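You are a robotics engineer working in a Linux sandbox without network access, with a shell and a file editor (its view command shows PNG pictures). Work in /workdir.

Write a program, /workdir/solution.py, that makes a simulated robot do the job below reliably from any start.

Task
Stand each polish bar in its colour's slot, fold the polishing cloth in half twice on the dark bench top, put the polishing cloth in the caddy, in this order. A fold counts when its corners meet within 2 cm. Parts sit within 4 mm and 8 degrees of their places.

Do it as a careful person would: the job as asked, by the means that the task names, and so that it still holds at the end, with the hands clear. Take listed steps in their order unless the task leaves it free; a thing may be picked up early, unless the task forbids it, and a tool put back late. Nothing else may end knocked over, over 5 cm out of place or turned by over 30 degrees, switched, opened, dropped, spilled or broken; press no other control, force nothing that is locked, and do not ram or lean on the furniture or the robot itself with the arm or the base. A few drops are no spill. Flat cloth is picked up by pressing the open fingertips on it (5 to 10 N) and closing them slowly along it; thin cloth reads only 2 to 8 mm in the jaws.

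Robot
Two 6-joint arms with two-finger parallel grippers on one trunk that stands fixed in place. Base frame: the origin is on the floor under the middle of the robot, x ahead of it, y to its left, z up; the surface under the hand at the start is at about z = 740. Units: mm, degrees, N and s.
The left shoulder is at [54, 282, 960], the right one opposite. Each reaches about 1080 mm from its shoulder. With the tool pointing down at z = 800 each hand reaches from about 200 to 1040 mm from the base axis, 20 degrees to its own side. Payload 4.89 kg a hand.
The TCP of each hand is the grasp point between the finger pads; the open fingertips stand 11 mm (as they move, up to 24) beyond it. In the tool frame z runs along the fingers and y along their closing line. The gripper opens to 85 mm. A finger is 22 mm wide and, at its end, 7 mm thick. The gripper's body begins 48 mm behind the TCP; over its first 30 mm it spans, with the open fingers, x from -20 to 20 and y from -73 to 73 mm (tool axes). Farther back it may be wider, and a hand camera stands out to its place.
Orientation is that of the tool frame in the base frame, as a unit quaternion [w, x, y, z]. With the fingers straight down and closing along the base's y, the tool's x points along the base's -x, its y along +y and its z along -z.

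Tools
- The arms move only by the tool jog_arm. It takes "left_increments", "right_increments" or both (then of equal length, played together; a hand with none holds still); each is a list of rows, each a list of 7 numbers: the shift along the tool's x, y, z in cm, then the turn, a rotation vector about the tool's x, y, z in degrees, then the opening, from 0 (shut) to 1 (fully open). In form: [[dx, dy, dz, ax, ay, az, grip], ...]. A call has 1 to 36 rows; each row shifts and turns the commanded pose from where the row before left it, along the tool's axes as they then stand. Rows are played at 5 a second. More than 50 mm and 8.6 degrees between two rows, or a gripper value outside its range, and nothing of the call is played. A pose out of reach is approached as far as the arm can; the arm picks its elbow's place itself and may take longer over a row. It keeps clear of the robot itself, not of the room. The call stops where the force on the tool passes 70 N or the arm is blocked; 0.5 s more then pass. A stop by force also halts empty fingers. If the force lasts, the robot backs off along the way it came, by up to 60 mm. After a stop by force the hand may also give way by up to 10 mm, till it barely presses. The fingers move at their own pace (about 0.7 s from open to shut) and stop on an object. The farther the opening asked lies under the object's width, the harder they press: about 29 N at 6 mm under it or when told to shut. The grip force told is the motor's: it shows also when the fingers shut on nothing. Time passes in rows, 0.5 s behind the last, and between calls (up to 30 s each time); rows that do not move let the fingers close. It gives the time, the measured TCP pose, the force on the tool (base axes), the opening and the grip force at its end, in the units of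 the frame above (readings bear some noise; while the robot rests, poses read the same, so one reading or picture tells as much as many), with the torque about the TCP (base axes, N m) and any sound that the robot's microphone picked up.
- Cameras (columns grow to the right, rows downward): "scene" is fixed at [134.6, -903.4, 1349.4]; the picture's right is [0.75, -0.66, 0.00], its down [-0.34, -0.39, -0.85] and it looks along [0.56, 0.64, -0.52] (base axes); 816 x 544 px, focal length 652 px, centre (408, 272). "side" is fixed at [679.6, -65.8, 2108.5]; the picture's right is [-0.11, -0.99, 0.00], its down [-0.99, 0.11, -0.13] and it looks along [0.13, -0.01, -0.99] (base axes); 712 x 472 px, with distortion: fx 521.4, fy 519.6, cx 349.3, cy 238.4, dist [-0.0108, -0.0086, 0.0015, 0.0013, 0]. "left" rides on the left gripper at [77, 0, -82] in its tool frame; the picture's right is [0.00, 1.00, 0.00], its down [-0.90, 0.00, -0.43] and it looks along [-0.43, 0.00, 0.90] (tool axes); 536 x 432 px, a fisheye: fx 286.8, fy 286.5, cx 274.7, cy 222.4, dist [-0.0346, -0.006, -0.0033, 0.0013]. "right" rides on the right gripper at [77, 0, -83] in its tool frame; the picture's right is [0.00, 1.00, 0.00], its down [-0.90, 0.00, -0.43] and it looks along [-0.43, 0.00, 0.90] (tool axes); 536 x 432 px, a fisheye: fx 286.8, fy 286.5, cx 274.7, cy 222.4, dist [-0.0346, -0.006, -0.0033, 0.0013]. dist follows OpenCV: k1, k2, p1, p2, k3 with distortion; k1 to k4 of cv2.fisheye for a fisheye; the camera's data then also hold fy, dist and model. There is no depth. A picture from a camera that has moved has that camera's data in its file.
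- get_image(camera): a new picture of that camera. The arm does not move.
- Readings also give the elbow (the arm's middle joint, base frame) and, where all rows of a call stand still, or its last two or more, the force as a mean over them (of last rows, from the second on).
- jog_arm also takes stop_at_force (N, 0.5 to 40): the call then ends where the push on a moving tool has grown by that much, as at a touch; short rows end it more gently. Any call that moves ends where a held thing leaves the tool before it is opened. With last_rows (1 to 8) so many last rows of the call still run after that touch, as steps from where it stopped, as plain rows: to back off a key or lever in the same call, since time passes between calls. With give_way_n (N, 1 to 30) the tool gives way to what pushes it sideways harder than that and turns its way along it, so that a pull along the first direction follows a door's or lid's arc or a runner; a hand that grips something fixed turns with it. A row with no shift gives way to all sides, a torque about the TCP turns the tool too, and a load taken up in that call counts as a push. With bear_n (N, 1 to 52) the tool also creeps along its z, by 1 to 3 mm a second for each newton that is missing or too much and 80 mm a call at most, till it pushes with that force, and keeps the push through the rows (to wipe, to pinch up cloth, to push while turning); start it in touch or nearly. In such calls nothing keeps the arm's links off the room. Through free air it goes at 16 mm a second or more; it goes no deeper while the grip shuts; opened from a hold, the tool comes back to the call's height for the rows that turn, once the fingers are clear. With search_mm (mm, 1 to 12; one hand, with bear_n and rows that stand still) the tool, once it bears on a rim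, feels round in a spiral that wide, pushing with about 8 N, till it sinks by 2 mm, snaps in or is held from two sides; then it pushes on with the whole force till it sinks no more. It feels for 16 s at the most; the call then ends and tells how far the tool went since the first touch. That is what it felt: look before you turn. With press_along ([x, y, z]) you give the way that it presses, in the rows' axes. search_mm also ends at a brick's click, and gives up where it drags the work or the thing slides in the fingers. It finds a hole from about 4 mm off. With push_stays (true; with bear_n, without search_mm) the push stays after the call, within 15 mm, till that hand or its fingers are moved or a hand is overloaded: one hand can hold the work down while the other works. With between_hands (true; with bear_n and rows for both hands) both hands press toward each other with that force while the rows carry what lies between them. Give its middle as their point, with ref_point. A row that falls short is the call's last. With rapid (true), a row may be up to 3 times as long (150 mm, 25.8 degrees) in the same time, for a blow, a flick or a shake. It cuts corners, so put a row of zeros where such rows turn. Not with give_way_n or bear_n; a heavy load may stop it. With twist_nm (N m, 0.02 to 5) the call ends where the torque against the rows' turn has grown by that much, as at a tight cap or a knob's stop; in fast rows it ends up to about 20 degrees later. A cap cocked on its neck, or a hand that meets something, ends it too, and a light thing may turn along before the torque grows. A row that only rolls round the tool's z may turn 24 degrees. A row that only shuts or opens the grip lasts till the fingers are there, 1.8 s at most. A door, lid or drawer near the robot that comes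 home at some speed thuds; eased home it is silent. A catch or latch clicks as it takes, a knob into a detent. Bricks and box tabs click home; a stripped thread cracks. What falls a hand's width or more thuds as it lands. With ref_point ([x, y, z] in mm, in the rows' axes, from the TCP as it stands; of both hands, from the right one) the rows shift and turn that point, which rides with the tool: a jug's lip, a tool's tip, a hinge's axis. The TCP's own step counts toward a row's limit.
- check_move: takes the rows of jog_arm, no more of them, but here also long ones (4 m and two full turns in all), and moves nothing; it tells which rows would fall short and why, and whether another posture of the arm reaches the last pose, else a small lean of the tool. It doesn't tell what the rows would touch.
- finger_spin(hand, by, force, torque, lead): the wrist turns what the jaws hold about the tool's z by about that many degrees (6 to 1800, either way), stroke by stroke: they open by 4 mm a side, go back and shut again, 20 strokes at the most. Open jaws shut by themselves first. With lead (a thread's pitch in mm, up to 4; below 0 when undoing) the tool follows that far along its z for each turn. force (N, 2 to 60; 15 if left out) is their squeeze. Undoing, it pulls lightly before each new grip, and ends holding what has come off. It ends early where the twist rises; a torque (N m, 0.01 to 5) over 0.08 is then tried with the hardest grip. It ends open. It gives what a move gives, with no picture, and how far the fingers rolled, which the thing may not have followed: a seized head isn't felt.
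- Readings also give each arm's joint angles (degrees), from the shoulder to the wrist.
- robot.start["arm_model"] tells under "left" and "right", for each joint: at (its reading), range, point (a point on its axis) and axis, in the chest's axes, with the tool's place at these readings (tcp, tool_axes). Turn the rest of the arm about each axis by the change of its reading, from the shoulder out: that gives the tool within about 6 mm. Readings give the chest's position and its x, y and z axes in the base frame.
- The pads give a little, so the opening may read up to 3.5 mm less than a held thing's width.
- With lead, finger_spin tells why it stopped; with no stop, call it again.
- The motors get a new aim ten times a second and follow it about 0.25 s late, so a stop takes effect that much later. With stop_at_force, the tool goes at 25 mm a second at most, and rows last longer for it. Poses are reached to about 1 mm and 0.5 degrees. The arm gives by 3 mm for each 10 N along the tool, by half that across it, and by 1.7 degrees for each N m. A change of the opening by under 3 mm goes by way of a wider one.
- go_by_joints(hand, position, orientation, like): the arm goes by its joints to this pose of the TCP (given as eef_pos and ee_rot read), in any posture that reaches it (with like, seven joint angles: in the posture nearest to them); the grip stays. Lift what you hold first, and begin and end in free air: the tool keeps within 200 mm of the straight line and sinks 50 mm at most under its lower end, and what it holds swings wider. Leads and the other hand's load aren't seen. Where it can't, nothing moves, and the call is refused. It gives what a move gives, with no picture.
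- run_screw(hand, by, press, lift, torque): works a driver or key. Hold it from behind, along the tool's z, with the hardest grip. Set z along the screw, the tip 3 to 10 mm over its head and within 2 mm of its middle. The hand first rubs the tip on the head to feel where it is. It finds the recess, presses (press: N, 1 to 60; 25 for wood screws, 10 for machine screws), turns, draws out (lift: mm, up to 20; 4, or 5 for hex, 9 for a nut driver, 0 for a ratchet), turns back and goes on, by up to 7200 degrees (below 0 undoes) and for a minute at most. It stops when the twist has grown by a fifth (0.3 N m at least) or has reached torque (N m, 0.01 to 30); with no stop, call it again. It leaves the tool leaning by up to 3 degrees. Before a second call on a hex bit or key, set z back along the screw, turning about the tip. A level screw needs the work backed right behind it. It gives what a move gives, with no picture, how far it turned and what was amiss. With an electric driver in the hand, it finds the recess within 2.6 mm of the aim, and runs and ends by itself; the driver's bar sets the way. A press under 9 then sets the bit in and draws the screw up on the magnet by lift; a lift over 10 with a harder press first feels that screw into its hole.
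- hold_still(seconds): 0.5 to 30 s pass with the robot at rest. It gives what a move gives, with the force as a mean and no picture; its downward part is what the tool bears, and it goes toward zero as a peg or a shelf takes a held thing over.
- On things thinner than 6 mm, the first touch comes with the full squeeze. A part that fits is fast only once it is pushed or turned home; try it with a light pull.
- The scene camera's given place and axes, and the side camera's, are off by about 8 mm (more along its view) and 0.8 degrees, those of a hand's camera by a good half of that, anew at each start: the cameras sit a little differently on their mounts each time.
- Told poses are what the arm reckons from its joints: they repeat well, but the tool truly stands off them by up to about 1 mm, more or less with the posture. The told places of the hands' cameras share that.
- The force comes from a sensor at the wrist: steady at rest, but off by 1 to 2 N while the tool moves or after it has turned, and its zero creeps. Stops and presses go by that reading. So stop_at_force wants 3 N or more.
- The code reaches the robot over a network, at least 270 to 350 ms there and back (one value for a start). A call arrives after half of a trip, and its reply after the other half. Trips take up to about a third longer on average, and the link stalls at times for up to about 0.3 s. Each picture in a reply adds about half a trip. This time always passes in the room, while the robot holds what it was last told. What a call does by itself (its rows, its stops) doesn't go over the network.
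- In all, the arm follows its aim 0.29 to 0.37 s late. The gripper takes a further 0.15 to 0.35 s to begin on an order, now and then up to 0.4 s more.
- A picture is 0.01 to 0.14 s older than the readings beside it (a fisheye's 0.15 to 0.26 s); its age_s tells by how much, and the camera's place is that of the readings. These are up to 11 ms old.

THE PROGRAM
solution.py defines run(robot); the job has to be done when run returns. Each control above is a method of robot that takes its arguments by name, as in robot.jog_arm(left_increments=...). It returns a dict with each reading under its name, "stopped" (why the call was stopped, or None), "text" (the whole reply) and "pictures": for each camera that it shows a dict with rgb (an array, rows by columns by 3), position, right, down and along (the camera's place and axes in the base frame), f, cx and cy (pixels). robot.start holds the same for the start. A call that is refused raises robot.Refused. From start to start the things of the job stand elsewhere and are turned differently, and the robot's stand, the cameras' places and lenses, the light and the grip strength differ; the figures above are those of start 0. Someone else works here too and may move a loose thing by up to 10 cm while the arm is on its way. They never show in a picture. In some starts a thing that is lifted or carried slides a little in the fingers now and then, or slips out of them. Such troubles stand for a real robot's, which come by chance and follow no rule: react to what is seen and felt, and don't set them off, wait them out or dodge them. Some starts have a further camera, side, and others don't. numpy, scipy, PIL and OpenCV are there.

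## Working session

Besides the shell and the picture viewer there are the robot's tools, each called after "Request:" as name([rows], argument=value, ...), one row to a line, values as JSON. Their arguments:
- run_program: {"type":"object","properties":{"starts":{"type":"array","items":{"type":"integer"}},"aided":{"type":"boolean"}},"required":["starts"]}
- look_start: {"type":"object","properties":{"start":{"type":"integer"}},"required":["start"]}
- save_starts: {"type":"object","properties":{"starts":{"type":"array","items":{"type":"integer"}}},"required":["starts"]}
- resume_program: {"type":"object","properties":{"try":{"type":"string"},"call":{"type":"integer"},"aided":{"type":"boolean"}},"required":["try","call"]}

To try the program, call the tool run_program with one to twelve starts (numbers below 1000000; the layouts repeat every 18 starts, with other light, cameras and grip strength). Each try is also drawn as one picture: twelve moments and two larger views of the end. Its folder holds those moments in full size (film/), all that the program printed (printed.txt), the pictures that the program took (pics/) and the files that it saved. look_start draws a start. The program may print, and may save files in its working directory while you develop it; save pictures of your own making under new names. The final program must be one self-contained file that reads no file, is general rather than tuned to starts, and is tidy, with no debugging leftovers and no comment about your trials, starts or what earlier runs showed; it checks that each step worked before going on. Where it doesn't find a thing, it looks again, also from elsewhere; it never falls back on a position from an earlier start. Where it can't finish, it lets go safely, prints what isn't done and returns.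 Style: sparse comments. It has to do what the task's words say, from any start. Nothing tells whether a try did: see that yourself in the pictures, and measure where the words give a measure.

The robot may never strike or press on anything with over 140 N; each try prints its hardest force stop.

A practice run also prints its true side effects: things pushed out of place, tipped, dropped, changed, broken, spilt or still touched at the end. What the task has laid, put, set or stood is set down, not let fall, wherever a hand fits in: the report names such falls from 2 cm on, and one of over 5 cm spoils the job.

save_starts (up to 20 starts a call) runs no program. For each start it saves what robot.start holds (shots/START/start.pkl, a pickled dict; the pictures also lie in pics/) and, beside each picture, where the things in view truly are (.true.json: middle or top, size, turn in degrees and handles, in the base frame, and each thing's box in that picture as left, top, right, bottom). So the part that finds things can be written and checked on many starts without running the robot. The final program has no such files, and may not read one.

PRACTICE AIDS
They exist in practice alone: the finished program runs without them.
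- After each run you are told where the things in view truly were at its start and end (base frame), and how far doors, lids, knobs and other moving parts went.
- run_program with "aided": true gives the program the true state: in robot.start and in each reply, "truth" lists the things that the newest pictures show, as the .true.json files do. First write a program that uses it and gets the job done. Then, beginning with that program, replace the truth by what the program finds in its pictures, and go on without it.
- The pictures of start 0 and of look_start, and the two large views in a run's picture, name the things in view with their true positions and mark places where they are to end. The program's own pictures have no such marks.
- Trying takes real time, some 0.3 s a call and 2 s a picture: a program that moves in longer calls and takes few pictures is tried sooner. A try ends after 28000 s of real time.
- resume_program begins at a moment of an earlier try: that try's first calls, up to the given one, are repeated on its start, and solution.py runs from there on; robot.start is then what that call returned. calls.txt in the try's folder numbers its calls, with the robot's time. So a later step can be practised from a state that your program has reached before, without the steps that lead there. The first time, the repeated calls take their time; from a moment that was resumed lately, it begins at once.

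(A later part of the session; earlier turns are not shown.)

```bash
cd /workdir; cat src/c_arms.py
```

```text
# ---------------------------------------------------------------- arms

SIDE = {"left": 1.0, "right": -1.0}
OTHER = {"left": "right", "right": "left"}
SHOULDER = {hand: np.array([60.0, 420.0 * side, 960.0]) for hand, side in SIDE.items()}
TRAVEL_Z, REACH = 925.0, 985.0


def pose(point, yaw=0.0, lean=0.0, roll=0.0):
    return np.array([*point, yaw, lean, roll], float)


def shifted(p, offset):
    return p + np.array([*offset, 0, 0, 0])


def raised(p, z):
    return shifted(p, (0, 0, max(z - p[2], 0)))


def parked(hand, yaw):
    return pose((560, 480 * SIDE[hand], 1000), np.clip(yaw, -90, 90))


def angles_of(axes, near_yaw=0.0):
    yaw, roll, pitch = Rotation.from_matrix(axes @ tool()).as_euler("ZXY", degrees=True)
    return near_yaw + wrap(yaw - near_yaw), -pitch, roll


def reach_margin(hand, p):
    """Millimetres of stretch, or degrees of joint travel, that the arm has left at this pose."""
    side, axes = SIDE[hand], tool(*p[3:6])
    wrist = p[:3] - 242 * axes[:, 2] - SHOULDER[hand]
    azimuth = bearing(wrist) + side * np.degrees(np.arcsin(min(134 / np.hypot(*wrist[:2]), 1)))
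    normal = heading(azimuth + 90)
    link = unit(np.cross(axes[:, 2], normal))
    stretch = np.linalg.norm((wrist - 100 * link) @ np.column_stack([heading(azimuth), UP]))
    spin = np.degrees(np.arctan2(axes[:, 1] @ link, -axes[:, 0] @ link))
    tilt = np.degrees(np.arcsin(abs(axes[:, 2] @ normal)))
    return min(800 - stretch, stretch - 210, 160 - abs(spin), 165 - abs(p[3] - azimuth), 65 - tilt)


def reaches(hand, *poses):
    return all(reach_margin(hand, p) > 0 for p in poses)


class Arms:
    """Moves the hands through poses (x, y, z, yaw, lean, roll); a seventh number is the opening in mm."""

    def __init__(self, robot):
        self.robot = robot
        self.errors = {hand: np.zeros(6) for hand in HANDS}
        self.pose = {hand: np.zeros(6) for hand in HANDS}
        self._note(robot.start, {})
        self.opening = {hand: min(self.width(hand), 85.0) for hand in HANDS}

    def _note(self, reply, near_yaws):
        self.reply = reply
        for hand in HANDS:
            w, *vector = reply[hand + "_ee_rot"]
            axes = Rotation.from_quat([*vector, w]).as_matrix()
            self.pose[hand] = pose(reply[hand + "_eef_pos"], *angles_of(axes, near_yaws.get(hand, self.pose[hand][3])))

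    def width(self, hand):
        return float(self.reply[hand + "_gripper_width"])

    def force(self, hand):
        return np.array(self.reply[hand + "_wrist_force"], float)

    def axes(self, hand):
        return tool(*self.pose[hand][3:])

    def move(self, paths, step=42.0, spin=8.0, least=1, **options):
        """Plays the hands' paths together; returns why the robot stopped early, or None."""
        now = {hand: np.append(self.pose[hand], self.opening[hand]) for hand in paths}
        rows, yaws = {hand: [] for hand in paths}, {hand: [] for hand in paths}
        for k in range(max(map(len, paths.values()))):
            goals = {hand: np.append(path[min(k, len(path) - 1)], now[hand][6])[:7] for hand, path in paths.items()}
            count = int(np.ceil(max(least, *(dist(goals[h][:3], now[h][:3]) / step for h in paths),
                                    *(np.abs(goals[h] - now[h])[3:6].sum() / spin for h in paths))))
            for hand in paths:
                for a, b in itertools.pairwise(np.linspace(now[hand], goals[hand], count + 1)):
                    axes = tool(*a[3:6])
                    rows[hand].append([*((b - a)[:3] @ axes / 10), *rotvec(axes.T @ tool(*b[3:6])), np.clip(b[6] / 85, 0, 1)])
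                    yaws[hand].append(b[3])
            now = goals
        total = len(next(iter(rows.values())))
        for part in np.array_split(np.arange(total), -(-total // 36)):
            chunk = {hand: np.array(rows[hand])[part] for hand in paths}
            reply = self.robot.jog_arm(**{h + "_increments": c.tolist() for h, c in chunk.items()}, **options)
            self._note(reply, {hand: (self.pose[hand][3] + yaws[hand][part[-1]]) / 2 for hand in paths})
            self.opening.update({hand: 85 * c[-1, 6] for hand, c in chunk.items()})
            if self.reply["stopped"]:
                return self.reply["stopped"]
        return None

    def go(self, hand, *path, **options):
        return self.move({hand: path}, **options)

    def grip(self, hand, opening):
        return self.go(hand, np.append(self.pose[hand], opening))

    def route(self, hand, goal, height=TRAVEL_Z):
        """Up, across and down to the goal; the high parts are drawn in where the arm is too short."""
        corners = []
        for end in (self.pose[hand], goal):
            corner = raised(end[:6], height)
            for _ in range(40):
                if reaches(hand, corner):
                    break
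                corner = shifted(corner, -4 * heading(bearing(corner[:3] - SHOULDER[hand])))
            corners.append(np.append(corner, end[6:]))
        return [*corners, goal]

    def travel(self, goals, height=TRAVEL_Z, park=True, **options):
        goals = dict(goals)
        if park and len(goals) == 1:
            (hand, goal), = goals.items()
            idle = OTHER[hand]
            if SIDE[idle] * (self.pose[idle][1] - goal[1]) < 420:
                goals[idle] = parked(idle, self.pose[idle][3])
        for retry in (True, False):
            stop = self.move({hand: self.route(hand, goal, height) for hand, goal in goals.items()}, **options)
            short = any(dist(self.pose[hand][:3], goal[:3]) > 25 for hand, goal in goals.items())
            if not (retry and short and "blocked" in (stop or "blocked")):
                return stop
            note('UNTANGLE', stop)
            self.move({hand: [shifted(self.pose[hand], (0, 90 * SIDE[hand], 30))] for hand in goals})

    def look(self, hand):
        picture = self.robot.get_image(camera=hand)["pictures"][hand]
        return View(hand, picture, self.pose[hand][:3].copy(), self.axes(hand), self.width(hand), self.errors[hand])
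```

```bash
cd /workdir; cat src/d_bars.py
```

```text
# ---------------------------------------------------------------- the bench and what is on it

SURVEY = ((720, 470, 1050, 0, 0), (720, 170, 1050, 0, 0), (800, 230, 930, 75, 0), (800, 330, 930, -75, 0),
          (760, 300, 900, 0, 30), (740, 300, 1000, 0, -15))
LEANS = (0, 8, 14, 18, 22, 26)


class Bench:
    def __init__(self, arms):
        self.arms, self.edge, self.caddy, self.slots, self.bars, self.views = arms, None, None, {}, {}, []

    def things(self, but=None):
        return [self.caddy] + [bar for name, bar in self.bars.items() if name != but]

    def slot(self, name, lift=0.0):
        return self.caddy.world([SLOT_X, self.slots[name], CADDY_FLOOR + (BAR[2] - CADDY[2]) / 2 + lift])

    def tray(self):
        return self.caddy.world([TRAY_X, 0, CADDY_FLOOR - CADDY[2] / 2])

    def caddy_hand(self):
        return HANDS[int(self.caddy.centre[1] < 0)]

    def slotted(self, name):
        return name in self.bars and dist(self.bars[name].centre, self.slot(name)) < 8

    def move_caddy(self, caddy):
        names, self.caddy = [name for name in COLOURS if self.slotted(name)], caddy
        self.bars.update({name: make_bar(name, self.slot(name), caddy.axes) for name in names})

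    def survey(self, stations=SURVEY, offset=(0, 0, 0)):
        self.views = []
        for x, y, z, yaw, lean in stations:
            goals = {hand: np.append(shifted(pose((x, y - 620 * (hand == "right"), z), yaw, lean), offset), 85) for hand in HANDS}
            self.arms.travel(goals)
            self.views += [self.arms.look(hand) for hand in HANDS]

    def find_all(self):
        for offset in ((0, 0, 0), (-40, 60, 40), (20, -60, 20)):
            self.survey(offset=offset)
            if self.make_out():
                return
        raise Failure("the caddy was not found")

    def make_out(self):
        """Fits the caddy, the bars and the cameras' mounts to the survey; returns whether the caddy fits."""
        views, self.bars = self.views, {}
        self.caddy = find_caddy(views)
        if self.caddy is None:
            return False
        for name in COLOURS:
            self.bars.update({name: bar for bar in find_bar(views, name, self.things())[:1]})
        fit_boxes(views, self.things(), errors=self.arms.errors, stages=((12, True),) + ROUGH)
        for name in COLOURS:
            if name not in self.bars or self.bars[name].quality < 0.8:
                self.bars.pop(name, None)
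                look_for_bar(self, name, views)
        fit_boxes(views, self.things(), errors=self.arms.errors, stages=FINE)
        self.slots, self.edge = slot_colours(views, self.caddy), find_edge(views)
        for view in views:
            view.forget()
        return self.caddy.quality > GOOD_FIT

    def bare(self, points):
        """Whether the survey showed bare bench top at all of these points."""
        return agreement(self.views, "bench", points[..., None, :]).min(-1) > 0.35


def hand_points(opening):
    """Points on the fingers, the gripper's body and the camera, in the tool frame."""
    w, tip = opening / 2, tip_length(opening)
    finger = np.vstack([box_points((-11, 0, 11), (w, w + 7), (tip,)), box_points((-11, 0, 11), (w + 13,), (tip - 10, tip - 25)),
                        box_points((-16, 16), (w + 26,), (-25,)), box_points((-20, 20), (35, 73), (-48,))])
    return np.vstack([finger, finger * [1, -1, 1], box_points((55, 77, 99), (-22, 0, 22), (-65, -100))])


def clearance(p, opening, things):
    points = p[:3] + hand_points(opening) @ tool(*p[3:6]).T
    gaps = [points[:, 2].min() - BENCH + 4]
    for thing in things:
        gap = thing.gap(points)
        if thing.name == "wood":
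            inside = TRAY / 2 - np.abs(thing.local(points)[:, :2] - (TRAY_X, 0))
            gap = np.maximum(gap, np.minimum(inside.min(1), points[:, 2] - BENCH - CADDY_FLOOR + 4))
        gaps.append(gap.min())
    return min(gaps)


def stands(bar):
    return abs(bar.axes[2, 2]) > 0.9


class Grasp:
    """A way to hold a bar: across its side of the given size, with the tool at this yaw and lean."""

    def __init__(self, hand, bar, side, yaw, lean, depth):
        self.hand, self.side, self.depth, self.size, self.opening = hand, side, depth, BAR[side], BAR[side] + 16
        along, tip = tool(yaw, lean)[:, 2], tip_length(self.size)
        if stands(bar):
            point = bar.centre + UP * (BAR[2] - depth) / 2 - along * (tip + depth / 2 / along[2])
        else:
            low = bar.corners()[:, 2].min() + 4 + 11 * abs(np.sin(np.radians(lean)))
            point = at(bar.centre - 6 * np.sign(lean) * heading(yaw), low) - along * tip
        self.pose = pose(point, yaw, lean)
        self.hover = shifted(self.pose, (0, 0, 60 if stands(bar) else 90))
        self.hold(bar, self.pose)

    def hold(self, bar, p):
        axes = tool(*p[3:])
        self.offset, self.axes = (bar.centre - p[:3]) @ axes, axes.T @ bar.axes

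    def bar_at(self, name, p):
        axes = tool(*p[3:])
        bar = make_bar(name, p[:3] + axes @ self.offset, axes @ self.axes)
        bar.frame = axes
        return bar

    def upright_at(self, centre, yaw):
        """The tool pose that stands the held bar there, with the jaws' faces along that yaw."""
        long = self.axes[:, 2]
        leans = [wrap(np.degrees(np.arctan2(-s * long[0], -s * long[2]))) for s in (1, -1)]
        lean = min(leans, key=abs)
        return pose(centre - tool(yaw, lean) @ self.offset, yaw, lean)


def cloth_beside(bench, bar, side):
    """How much cloth stands where the fingers would take this side of the bar, from 0 to 1."""
    spots = box_points((-13, -6, 0, 6, 13), [s * (BAR[side] / 2 + k) for s in (-1, 1) for k in (3, 7, 12)], [BAR[2] / 2 - 19])
    return within_cloth(bench.views, bar.world(spots[:, [1 - side, side, 2]]), bench.things()).mean() if stands(bar) else 0


def grasps(bench, bar):
    """All grasps within reach and with room for the hand, the easiest first."""
    options = []
    for side in (side for side in (1, 0) if abs(bar.axes[2, side]) < 0.5):
        cloth = cloth_beside(bench, bar, side)
        for hand, flip, lean in itertools.product(HANDS, (90, -90), LEANS if stands(bar) else (25, 38, -52, -65)):
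            yaw = wrap(bearing(bar.axes[:, side]) + flip)
            grasp = Grasp(hand, bar, side, yaw, lean, 9 if cloth > 0.15 else 15)
            if reaches(hand, grasp.pose, grasp.hover):
                room = clearance(grasp.pose, grasp.opening, bench.things(bar.name))
                twist = abs(yaw - bearing(bar.centre - SHOULDER[hand]))
                grasp.risk = 6 * max(8 - room, 0) + 200 * max(cloth - 0.15, 0)
                grasp.cost = grasp.risk + twist / 10 + abs(lean) / 3 + abs(bar.centre[1] - SHOULDER[hand][1]) / 50
                options += [grasp] * bool(room > 0)
    return sorted(options, key=lambda grasp: grasp.cost)


def slot_yaw(bench, name, grasp):
    """The yaw at which this grasp takes the bar into its slot, or None."""
    for yaw in sorted((wrap(bench.caddy.yaw + flip) for flip in (0, 180)), key=abs):
        if grasp.side == 1 and reaches(grasp.hand, *(grasp.upright_at(bench.slot(name, lift), yaw) for lift in (0, 82))):
            return yaw
    return None


def direct_grasp(bench, bar):
    options = grasps(bench, bar) if stands(bar) else []
    safe = (grasp for grasp in options if grasp.risk < options[0].risk + 20)
    return next((grasp for grasp in safe if slot_yaw(bench, bar.name, grasp) is not None), None)


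def stopover(bench, bar, grasp):
    """A pose that stands the held bar on bare bench, where a hand can take it on to its slot."""
    things = bench.things(bar.name)
    spots = Plan((660, -560), (920, 420), 30).points(BENCH).reshape(-1, 3)
    spots = spots[bench.bare(spots[:, None] + box_points((-35, 0, 35), (-35, 0, 35), [0]))]
    room = np.min([thing.gap(spots + 20 * UP) for thing in things], 0)
    cost = np.linalg.norm(spots - bar.centre, axis=1) + 8 * np.maximum(80 - room, 0) + 2 * np.maximum(spots[:, 0] - 760, 0)
    for spot in spots[np.argsort(cost)][:150]:
        for yaw in sorted((0, 45, -45, 90, -90), key=lambda a: abs(a - grasp.pose[3])):
            goal = grasp.upright_at(spot + UP * BAR[2] / 2, yaw)
            if reaches(grasp.hand, goal, shifted(goal, (0, 0, 90))) and clearance(goal, grasp.opening, things) > 12:
                if direct_grasp(bench, grasp.bar_at(bar.name, goal)):
                    return goal
    return None


def plan_bar(bench, name):
    """A grasp, and a stopover if that grasp cannot take the bar to its slot."""
    bar = bench.bars[name]
    grasp = direct_grasp(bench, bar)
    if grasp:
        return grasp, None
    for grasp in grasps(bench, bar)[:6]:
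        goal = stopover(bench, bar, grasp)
        if goal is not None:
            return grasp, goal
    return None, None


# ---------------------------------------------------------------- the bars

GOOD_FIT = 0.5


def look_for_bar(bench, name, views, near=None):
    """Fits the bar anew from these views, standing or lying; returns whether it was found."""
    others, best, best_score = bench.things(name), None, 0.3
    for rests in (RESTS[:1], RESTS[1:]):
        if best_score > 0.65:
            break
        for bar in find_bar(views, name, others, near, rests)[:3]:
            fit = refit_bar(views, bar, others, (0, 90, 45, 135))
            if fit.quality > GOOD_FIT + 0.1 and fit.quality * bar.quality > best_score:
                best, best_score = fit, fit.quality * bar.quality
    note('found', best, best_score)
    if best:
        bench.bars[name] = best
    return best is not None


def search_bar(bench, name, hand=None, near=None):
    """Looks round the place where the bar was last, then over the whole bench."""
    arms = bench.arms
    bench.bars.pop(name, None)
    if hand:
        views = []
        for side in (-1, 1):
            azimuth = bearing(near - SHOULDER[hand]) + 30 * side
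            goal = pose(at(near - 90 * heading(azimuth), 960), azimuth, 5)
            arms.travel({hand: np.append(arms.route(hand, goal)[1], 85)})
            views.append(arms.look(hand))
        if look_for_bar(bench, name, views, near):
            return True
    for offset in ((0, 0, 0), (40, -70, 0)):
        bench.survey(offset=offset)
        if look_for_bar(bench, name, bench.views):
            return True
    return False


def holds_bar(arms, grasp):
    return abs(arms.width(grasp.hand) - grasp.size + 1) < 4


def pick_bar(bench, name, grasp):
    """Returns the grasp as it was made once the bar is held and lifted, else None."""
    arms, hand, bar = bench.arms, grasp.hand, bench.bars[name]
    arms.travel({hand: np.append(grasp.hover, 70)})
    fit = refit_bar([arms.look(hand)], bar, bench.things(name), (0, 25, -25))
    note('refit', fit, bar)
    if fit.quality > GOOD_FIT:
        bench.bars[name] = fit
        yaw = grasp.pose[3] + wrap(bearing(fit.axes[:, grasp.side]) + 90 - grasp.pose[3], 180)
        grasp = Grasp(hand, fit, grasp.side, yaw, grasp.pose[4], grasp.depth)
        if dist(fit.centre, bar.centre) > 12 or reach_margin(hand, grasp.pose) < -5:
            return None
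        arms.go(hand, np.append(grasp.hover, grasp.opening), shifted(grasp.pose, (0, 0, 26 if stands(fit) else 44)), step=25)
        if not arms.go(hand, grasp.pose, step=5, stop_at_force=8):
            arms.grip(hand, 0)
            if holds_bar(arms, grasp):
                arms.go(hand, shifted(arms.pose[hand], (0, 0, 12)), grasp.hover, step=20)
                if holds_bar(arms, grasp):
                    return grasp
            else:
                arms.grip(hand, grasp.opening)
        arms.go(hand, grasp.hover)
    search_bar(bench, name, hand, bar.centre)
    return None


def check_hold(bench, name, grasp):
    """Measures how the bar sits in the fingers; returns the view, or None if the bar is gone."""
    arms, hand = bench.arms, grasp.hand
    if not holds_bar(arms, grasp):
        return None
    view = arms.look(hand)
    fits = []
    for span, swing in ((3, 0), (20, 24)):
        fit = grasp.bar_at(name, arms.pose[hand])
        snap(view, fit, (), [(x, 0, z, 0, a, 0) for x in np.linspace(-span, span, min(2 * span + 1, 21))
                             for z in range(-2, 15) for a in range(-swing, swing + 1, 3)])
        fit_boxes([view], [fit], stages=FINE, freedom=np.array([2, 1, 2, 0, swing / 12, 0]))
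        note('hold', fit, ((fit.centre - grasp.bar_at(name, arms.pose[hand]).centre) @ arms.axes(hand)).round(1))
        fits.append(fit)
    bar = fits[fits[1].quality > fits[0].quality + 0.2]
    if bar.quality > GOOD_FIT:
        grasp.hold(bar, arms.pose[hand])
    return view


def release_bar(arms, grasp, gap):
    arms.grip(grasp.hand, grasp.size + gap)
    arms.go(grasp.hand, shifted(arms.pose[grasp.hand], (0, 0, 25)), step=10)
    arms.go(grasp.hand, arms.route(grasp.hand, arms.pose[grasp.hand])[0])


def stand_bar(bench, name, grasp, goal):
    arms, hand = bench.arms, grasp.hand
    centre = grasp.bar_at(name, goal).centre
    arms.travel({hand: shifted(goal, (0, 0, 45))}, height=TRAVEL_Z + 15, step=32)
    if check_hold(bench, name, grasp) is None:
        return False
    goal = grasp.upright_at(centre, goal[3])
    arms.go(hand, shifted(goal, (0, 0, 45)), shifted(goal, (0, 0, 10)), step=20)
    arms.go(hand, shifted(goal, (0, 0, -4)), step=5, stop_at_force=5)
    held = holds_bar(arms, grasp)
    bench.bars[name] = grasp.bar_at(name, goal)
    release_bar(arms, grasp, 16)
    return held


def track_caddy(bench, view, leeway, *held):
    """Refines the caddy's place from one view; returns whether it is still within the leeway."""
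    fit, others = make_caddy(bench.caddy.centre, bench.caddy.yaw), [*bench.bars.values(), *held]
    snap(view, fit, others, [(x, y, 0, 0, 0, a) for x in range(-6, 7, 2) for y in range(-6, 7, 2) for a in (-1.5, 0, 1.5)])
    fit_boxes([view], [fit], others, stages=FINE)
    note('caddy', fit, bench.caddy)
    if fit.quality < GOOD_FIT or dist(fit.centre, bench.caddy.centre) > leeway:
        return False
    bench.move_caddy(fit)
    return True


def locate_caddy(bench, hand):
    """Looks at the caddy from above and, if it is no longer in its place, from round about; returns the first view."""
    arms, views = bench.arms, []
    for x, y, z in ((-50, 0, 960), (-90, 130, 1030), (-90, -130, 1030), (40, 0, 1030)):
        goal = pose(at(bench.caddy.centre + (x, y, 0), z), 0, 4)
        arms.travel({hand: np.append(arms.route(hand, goal)[1], 85 * (arms.opening[hand] > 0))})
        views.append(arms.look(hand))
        if len(views) == 1 and track_caddy(bench, views[0], 12):
            return views[0]
    caddy = find_caddy(views)
    if caddy is None:
        raise Failure("the caddy was lost from sight")
    fit_boxes(views, [caddy])
    note('RELOCATED', caddy)
    bench.move_caddy(caddy)
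    return views[0]


def tipped(p, pivot, degrees):
    """The pose swung about its closing line through the pivot."""
    swing = turn(-degrees * heading(p[3] + 90))
    return pose(pivot + swing @ (p[:3] - pivot), p[3], p[4] + degrees)


def slot_bar(bench, name, grasp):
    """Takes the held bar into its slot as far as the fingers fit, after a miss with one edge first; returns whether it got in."""
    arms, hand = bench.arms, grasp.hand
    yaw, depth = slot_yaw(bench, name, grasp), CADDY[2] - CADDY_FLOOR
    bench.bars.pop(name)
    crowded = any(dist(bar.centre, bench.slot(name)) < 50 for bar in bench.bars.values())

    def above(lift, ahead=0.0, aside=0.0):
        angle = yaw + wrap(bench.caddy.yaw - yaw, 180)
        return grasp.upright_at(bench.slot(name, lift) + ahead * heading(angle) + aside * heading(angle + 90), angle)

    arms.travel({hand: above(depth + 52)}, height=TRAVEL_Z + 10, step=32)
    for attempt, (tilt, aside) in enumerate(((0, 0), (14, 0), (14, 1.5), (14, -1.5), (0, 0), (14, 3), (14, -3))):
        view = check_hold(bench, name, grasp)
        if view and (attempt == 4 or not track_caddy(bench, view, 4, grasp.bar_at(name, arms.pose[hand]))):
            locate_caddy(bench, hand)
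            arms.travel({hand: above(depth + 52)}, step=32)
            view = check_hold(bench, name, grasp)
        if view is None:
            return False
        entered = above(depth - 6, -tilt / 10, aside)
        edge = bench.slot(name, depth - BAR[2] / 2) - SLOT[0] / 2 * heading(entered[3])
        entry = shifted(tipped(entered, edge, tilt), tilt / 2 * heading(entered[3]))
        fingertips = above(0)[:3] + tip_length(grasp.size) * tool(*above(0)[3:])[:, 2]
        lift = max(bench.slot(name, BAR[2] / 2)[2] - 2 - fingertips[2], 0) if crowded else -3
        arms.go(hand, shifted(entry, 45 * UP), shifted(entry, 16 * UP), step=20)
        righting = [tipped(entered, edge, angle) for angle in range(tilt, -1, -7)]
        arms.go(hand, shifted(entry, 12 * UP), entry, *righting, above(lift, 0, aside), step=5, spin=3, stop_at_force=6)
        short = arms.pose[hand][2] - above(0)[2]
        note('short', short, lift)
        if short < depth - 11 and holds_bar(arms, grasp):
            release_bar(arms, grasp, 4.5)
            return in_slot(bench, name, arms.look(hand))
        arms.go(hand, shifted(arms.pose[hand], 25 * UP), above(depth + 30), step=15)
    stand_bar(bench, name, grasp, grasp.upright_at(bench.tray() + UP * BAR[2] / 2, yaw))
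    return False


def in_slot(bench, name, view):
    bar = make_bar(name, bench.slot(name), bench.caddy.axes)
    snap(view, bar, bench.things(name), [(x, y, z, 0, 0, 0) for x in (-2, 0, 2) for y in (-2, 0, 2) for z in range(0, 30, 2)])
    fit_boxes([view], [bar], bench.things(name), stages=FINE, freedom=np.array([2, 2, 2, 0, 0, 0]))
    note('in slot', bar)
    if bar.quality > 0.4 and dist(bar.centre, bench.slot(name)) < 16:
        bench.bars[name] = make_bar(name, bench.slot(name), bench.caddy.axes)
        return True
    return False


def place_bar(bench, name):
    """Returns whether the bar stands in its slot; it is picked up anew wherever it has slipped to."""
    arms = bench.arms
    if name not in bench.bars:
        search_bar(bench, name)
    for _ in range(8):
        if name not in bench.bars or bench.slotted(name):
            break
        bar, (grasp, goal) = bench.bars[name], plan_bar(bench, name)
        if grasp is None:
            break
        grasp = pick_bar(bench, name, grasp)
        if grasp and not (slot_bar(bench, name, grasp) if goal is None else stand_bar(bench, name, grasp, goal)):
            here = arms.pose[grasp.hand][:3]
            search_bar(bench, name, grasp.hand, here + unit(bar.centre - here) * min(dist(bar.centre, here), 70))
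    return bench.slotted(name)


def place_bars(bench):
    for _ in range(3):
        for name in COLOURS:
            note('=====', name)
            if not place_bar(bench, name):
                bench.bars.pop(name, None)
        view = locate_caddy(bench, bench.caddy_hand())
        for name in [name for name in bench.bars if not in_slot(bench, name, view)]:
            search_bar(bench, name, bench.caddy_hand(), bench.slot(name))
        if all(map(bench.slotted, COLOURS)):
            return
    raise Failure("not in its slot: " + ", ".join(name for name in COLOURS if not bench.slotted(name)))
```

```bash
cd /workdir; cat src/e_shape.py src/g_run.py dev/harness.py dev/m9.py dev/build.sh
```

```text
# ---------------------------------------------------------------- seeing the cloth

def fit_line(points):
    middle = points.mean(0)
    way = np.linalg.svd(points - middle, full_matrices=False)[2][0]
    return middle, way * np.sign(way @ (points[-1] - points[0]))


def cross(a, b):
    return a[0] * b[1] - a[1] * b[0]


def resampled(ring, step):
    """The closed outline, smoothed, counter-clockwise and in even steps."""
    if cv2.contourArea(ring.astype(np.float32), oriented=True) < 0:
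        ring = ring[::-1]
    ring = ndimage.gaussian_filter1d(ring, 1.0, axis=0, mode="wrap")
    ring = np.vstack([ring, ring[:1]])
    run = np.concatenate([[0], np.cumsum(np.linalg.norm(np.diff(ring, axis=0), axis=1))])
    return np.column_stack([np.interp(np.arange(0, run[-1], step), run, column) for column in ring.T])


class Shape:
    """The cloth from above; each spot is taken from the view that is most nearly over it."""

    def __init__(self, views, plan, level=BENCH + 1):
        self.plan, points = plan, plan.points(level)
        best, cloth = np.full(plan.shape, np.inf), np.zeros(plan.shape, bool)
        for view in views:
            pixels = view.project(points)
            slant = np.linalg.norm(plan.xy - view.position[:2], axis=-1) / (view.position[2] - level)
            better = view.sees(pixels) & (slant < best)
            cloth[better], best[better] = view.sample(view.likeness("cloth"), pixels[better]) > 0.5, slant[better]
        cloth = cv2.morphologyEx(cloth.astype(np.uint8), cv2.MORPH_OPEN, np.ones((3, 3), np.uint8))
        contours = cv2.findContours(cloth, cv2.RETR_EXTERNAL, cv2.CHAIN_APPROX_NONE)[0]
        self.area = max(map(cv2.contourArea, contours), default=0) * plan.step ** 2
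        self.found = self.area > 3000
        if self.found:
            contour = max(contours, key=cv2.contourArea)
            self.outline = resampled(plan.place(contour[:, 0]), 1.5)
            self.depth = plan.step * ndimage.distance_transform_edt(cv2.fillPoly(0 * cloth, [contour], 1))
            self.centre = plan.xy[self.depth > 0].mean(0)

    def near(self):
        """The middle of the side nearest the robot."""
        front = self.outline[self.outline[:, 0] < self.outline[:, 0].min() + 110]
        return np.array([front[:, 0].min(), (front[:, 1].min() + front[:, 1].max()) / 2])

    def extreme(self, way):
        return self.outline[(self.outline @ heading(way)[:2]).argmax()]

    def inside(self, wanted, margin):
        """The spot near the wanted one that has about this much cloth on all sides."""
        cost = np.linalg.norm((self.plan.xy - wanted) * (2, 1), axis=-1) + 4 * np.maximum(margin - self.depth, 0)
        return self.plan.xy[self.depth > 0][cost[self.depth > 0].argmin()]

    def corner(self, way):
        """The corner toward this bearing as its two sides give it, and a measure in mm of how spoilt it is."""
        point = self.extreme(way)
        for _ in range(3):
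            ring = np.roll(self.outline, -np.linalg.norm(self.outline - point, axis=1).argmin(), 0)
            (a, u), (b, v) = fit_line(ring[14:50]), fit_line(ring[-14:-50:-1])
            point = a + u * cross(b - a, v) / max(cross(u, v), 0.3)
        skew = abs(np.degrees(np.arctan2(cross(u, v), u @ v)) - 90)
        return point, np.linalg.norm(self.outline - point, axis=1).min() + max(skew - 14, 0)

    def front(self):
        """The left and the right one of the corners nearest the robot, and their flaws."""
        return map(np.array, zip(self.corner(135), self.corner(-135)))

    def box(self):
        """The sides of the smallest rectangle round the cloth, the shorter first, and the longer one's bearing."""
        _, sides, angle = cv2.minAreaRect(self.outline.astype(np.float32))
        return sorted(sides), angle + 90 * (sides[1] > sides[0])

    def fills(self, width, length, slack=0.0):
        """Whether the cloth covers a rectangle of this size, with no layer standing out or turned under."""
        sides = np.array(self.box()[0])
        excess = sides - np.sort([width, length])
        note('CHECK', sides, excess, self.area / sides.prod(), gaps(), TC())
        return bool(-18 < excess.min() and excess.max() < 12 + slack and self.area > 0.9 * sides.prod())


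def find_edge(views):
    """How far ahead the bench's front edge runs."""
    points, score = Plan((400, -150), (850, 350), 0.5).points(BENCH)[:, ::20], 0
    for view in views:
        pixels = view.project(points)
        colour, seen = view.sample(view.colour, pixels), view.sees(pixels)
        step = np.minimum(np.linalg.norm(colour[8:] - colour[:-8], axis=-1), 40)
        top = ndimage.uniform_filter1d(view.sample(view.likeness("bench"), pixels), 40, axis=0, origin=-20)[8:]
        score = score + (step * top * seen[8:] * seen[:-8]).sum(1)
    return points[4:-4, 0, 0][ndimage.gaussian_filter1d(score, 3).argmax()]


# ---------------------------------------------------------------- the job

def withdraw(bench):
    """Sets down whatever is still held and takes both hands clear."""
    arms = bench.arms
    for hand in HANDS:
        if arms.opening[hand] == 0 and arms.width(hand) > 0.6:
            over = shifted(arms.pose[hand], (max(bench.edge + 60 - arms.pose[hand][0], 0), 0, 0))
            arms.travel({hand: raised(over, BENCH + 60)}, BENCH + 100, park=False)
            arms.go(hand, shifted(over, (0, 0, BENCH + 30 - over[2])), step=5, stop_at_force=6)
            arms.grip(hand, arms.width(hand) + 16)
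    arms.travel({hand: np.append(pose((600, 330 * SIDE[hand], 1030)), 85) for hand in HANDS})


def run(robot):
    bench = Bench(Arms(robot))
    to_do = ["stand the bars in their slots", "fold the cloth twice and put it in the caddy"]
    try:
        bench.find_all()
        place_bars(bench)
        to_do.pop(0)
        Cloth(bench).pack()
        print("The bars stand in their slots and the folded cloth lies in the caddy.")
    except (Failure, robot.Refused) as trouble:
        print(f"Not done: {'; '.join(to_do)} ({trouble})")
    finally:
        withdraw(bench)


# ---- dev harness
import os, pickle, time, traceback
_log = open('log.txt', 'a')
START = int(''.join(ch for ch in os.getcwd().split('start')[-1].split('_')[0] if ch.isdigit()) or 0)
TRUTH = {}
LIMIT = 3300
VIEWS = []
def _fmt(x):
    if isinstance(x, Box):
        t = TRUTH.get('caddy' if x.name == 'wood' else x.name + ' polish bar')
        s = f"{x.name}{x.centre.round(1).tolist()} yaw{x.yaw:.1f} q{x.quality:.2f}"
        if t: s += f" E{(x.centre - t['centre']).round(1).tolist()},{wrap(x.yaw - t['yaw'] - 90, 180):.1f},tilt{t.get('tilt')}"
        return s
    if isinstance(x, np.ndarray): return str(x.round(1).tolist())
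    if isinstance(x, float): return f'{x:.2f}'
    return str(x)
def note(*a):
    print('   #', *map(_fmt, a), file=_log, flush=True)
class Spy:
    def __init__(s, robot):
        s.r = robot; s.start = robot.start; s.Refused = robot.Refused; s.n = 0; s.t0 = time.time(); s.take(robot.start)
    def take(s, r):
        for t in r.get('truth', []) or []:
            if 'centre' in t: TRUTH[t['name']] = t
    def jog_arm(s, **k):
        if time.time() - s.t0 > LIMIT: raise RuntimeError('dev limit')
        r = s.r.jog_arm(**k); s.n += 1; s.take(r)
        o = {a: b for a, b in k.items() if 'incr' not in a}
        for h in HANDS:
            if h + '_increments' in k:
                print(f"[{s.n}] t={r['time']:.0f}/{time.time()-s.t0:.0f} {h[0]} n={len(k[h+'_increments'])} p={r[h+'_eef_pos']} F={r[h+'_wrist_force']} w={r[h+'_gripper_width']} gf={r[h+'_gripper_force']}".replace(', ', ','), o or '', (r['stopped'] or '')[:70], file=_log, flush=True)
        return r
    def get_image(s, **k):
        r = s.r.get_image(**k); s.n += 1; s.take(r)
        c = [(np.array(x['own_corners']).astype(int).tolist(), x['lies_open'], x['top_z']) for x in r.get('truth', []) or [] if 'cloth' in x['name']]
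        print(f'[{s.n}] look', k['camera'], str(c).replace(', ', ','), file=_log, flush=True)
        s.shot = r
        return r
    def __getattr__(s, k): return getattr(s.r, k)
_look = Arms.look
def _spy_look(self, hand):
    v = _look(self, hand)
    with open('views.pkl', 'ab') as f:
        pickle.dump(dict(n=self.robot.n, hand=hand, picture=self.robot.shot['pictures'][hand], tcp=v.tcp, axes=v.axes, width=v.width, error=self.errors[hand].copy(), truth=self.robot.shot.get('truth')), f)
    return v
Arms.look = _spy_look
job = run
FORCE_REDO = [False] * 20
def run(robot):
    try:
        main(Spy(robot))
    except Exception:
        note(traceback.format_exc()); print(traceback.format_exc()[-300:])
SHAPES = [0]
def draw_shape(cloth, shape, views):
    c = TRUTH.get('polishing cloth'); plan = shape.plan; pts = plan.points(BENCH + 1)
    im = np.zeros((*plan.shape, 3), np.uint8); best = np.full(plan.shape, np.inf)
    for v in views:
        px = v.project(pts); sl = np.linalg.norm(plan.xy - v.position[:2], axis=-1) / (v.position[2] - BENCH)
        m = v.sees(px) & (sl < best); im[m] = v.sample(v.rgb, px[m])[..., ::-1]; best[m] = sl[m]
    H, W = im.shape[:2]; F = lambda xy: tuple((np.array([W - 1, H - 1]) - np.round(plan.cell(xy))).astype(int).tolist())
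    if shape.found: cv2.polylines(im, [np.round(plan.cell(shape.outline)).astype(np.int32)], True, (0, 0, 255), 1)
    im = im[::-1, ::-1].copy()
    if shape.found:
        for p, f in zip(*shape.front()):
            cv2.circle(im, F(p), 3, (255, 0, 255), -1); cv2.putText(im, f'{f:.0f}', F(p + (-25, 10)), 0, .5, (255, 255, 255), 1)
    if c:
        for k, q in enumerate(c['own_corners']):
            cv2.circle(im, F(q), 5, (0, 255, 0), 1); cv2.putText(im, f'{k}:{q[2]-740:.0f}', F(np.array(q[:2]) + (12 + 16 * k * (c['lies_open'] < .55), 20)), 0, .45, (0, 110, 0), 1)
    x = F(shape.centre)[0] if shape.found else W / 2
    im = cv2.getRectSubPix(im, (330, 330), (float(x), H - 165.5))
    n = cloth.arms.robot.n
    cv2.putText(im, f"s{START} [{n}] A{shape.area / 1000:.0f} {''.join(h[0] for h in cloth.holders)}", (3, 14), 0, .5, (255, 255, 255), 1)
def do_bars(robot):
    arms = Arms(robot); bench = Bench(arms)
    bench.find_all(); note('EDGE', bench.edge)
    save_state(bench)
    place_bars(bench)
    note('BARS DONE', robot.n)
    save_state(bench)
    return arms, bench
def save_state(bench):
    pickle.dump(dict(errors=bench.arms.errors, edge=bench.edge, caddy=(bench.caddy.centre, bench.caddy.yaw), slots=bench.slots), open('state.pkl', 'wb'))
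def resume(robot, d):
    arms = Arms(robot); bench = Bench(arms)
    S = pickle.load(open('/workdir/runs/' + d + '/state.pkl', 'rb'))
    arms.errors.update(S['errors']); bench.caddy = make_caddy(*S['caddy']); bench.slots = S['slots']; bench.edge = S.get('edge', 595.0)
    bench.bars = {n: make_bar(n, bench.slot(n), bench.caddy.axes) for n in COLOURS}
    return arms, bench
def TC(): return np.array(TRUTH['polishing cloth']['own_corners'], float) if 'polishing cloth' in TRUTH else np.zeros((4, 3))
def held(arms, hand, k):
    arms.look(hand)
    note('corner', k, 'in tool', (TC()[k] - arms.pose[hand][:3]) @ arms.axes(hand), 'w', arms.width(hand))
def dbg(arms, hands):
    for h in hands:
        arms.look(h); L = (TC() - arms.pose[h][:3]) @ arms.axes(h); k = np.linalg.norm(L - (0, 0, 20), axis=1).argsort()
        note('INTOOL', h, k[0], L[k[0]], k[1], L[k[1]], 'w', arms.width(h))
def true_k(tip, tol=9):
    e = np.linalg.norm(TC()[:, :2] - tip.point, axis=1)
    return int(e.argmin()) if e.min() < tol else None
def gaps():
    C = TC(); return ' '.join(f'{i}{j}:{dist(C[i], C[j]):.0f}' for i, j in itertools.combinations(range(4), 2))
_find_all = Bench.find_all
def _fa(self):
    _find_all(self); note('EDGE', self.edge); save_state(self)
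Bench.find_all = _fa
_pb = place_bars
def place_bars(bench):
    _pb(bench); note('BARS DONE', bench.arms.robot.n); save_state(bench)
if START in (1001, 1002): FORCE_REDO.append(True)
def main(robot):
    job(robot)
#!/bin/sh
cd /workdir; cat src/[a-z]_*.py dev/harness.py "$@" > solution.py; python3 -c "import ast;ast.parse(open('solution.py').read())"
```

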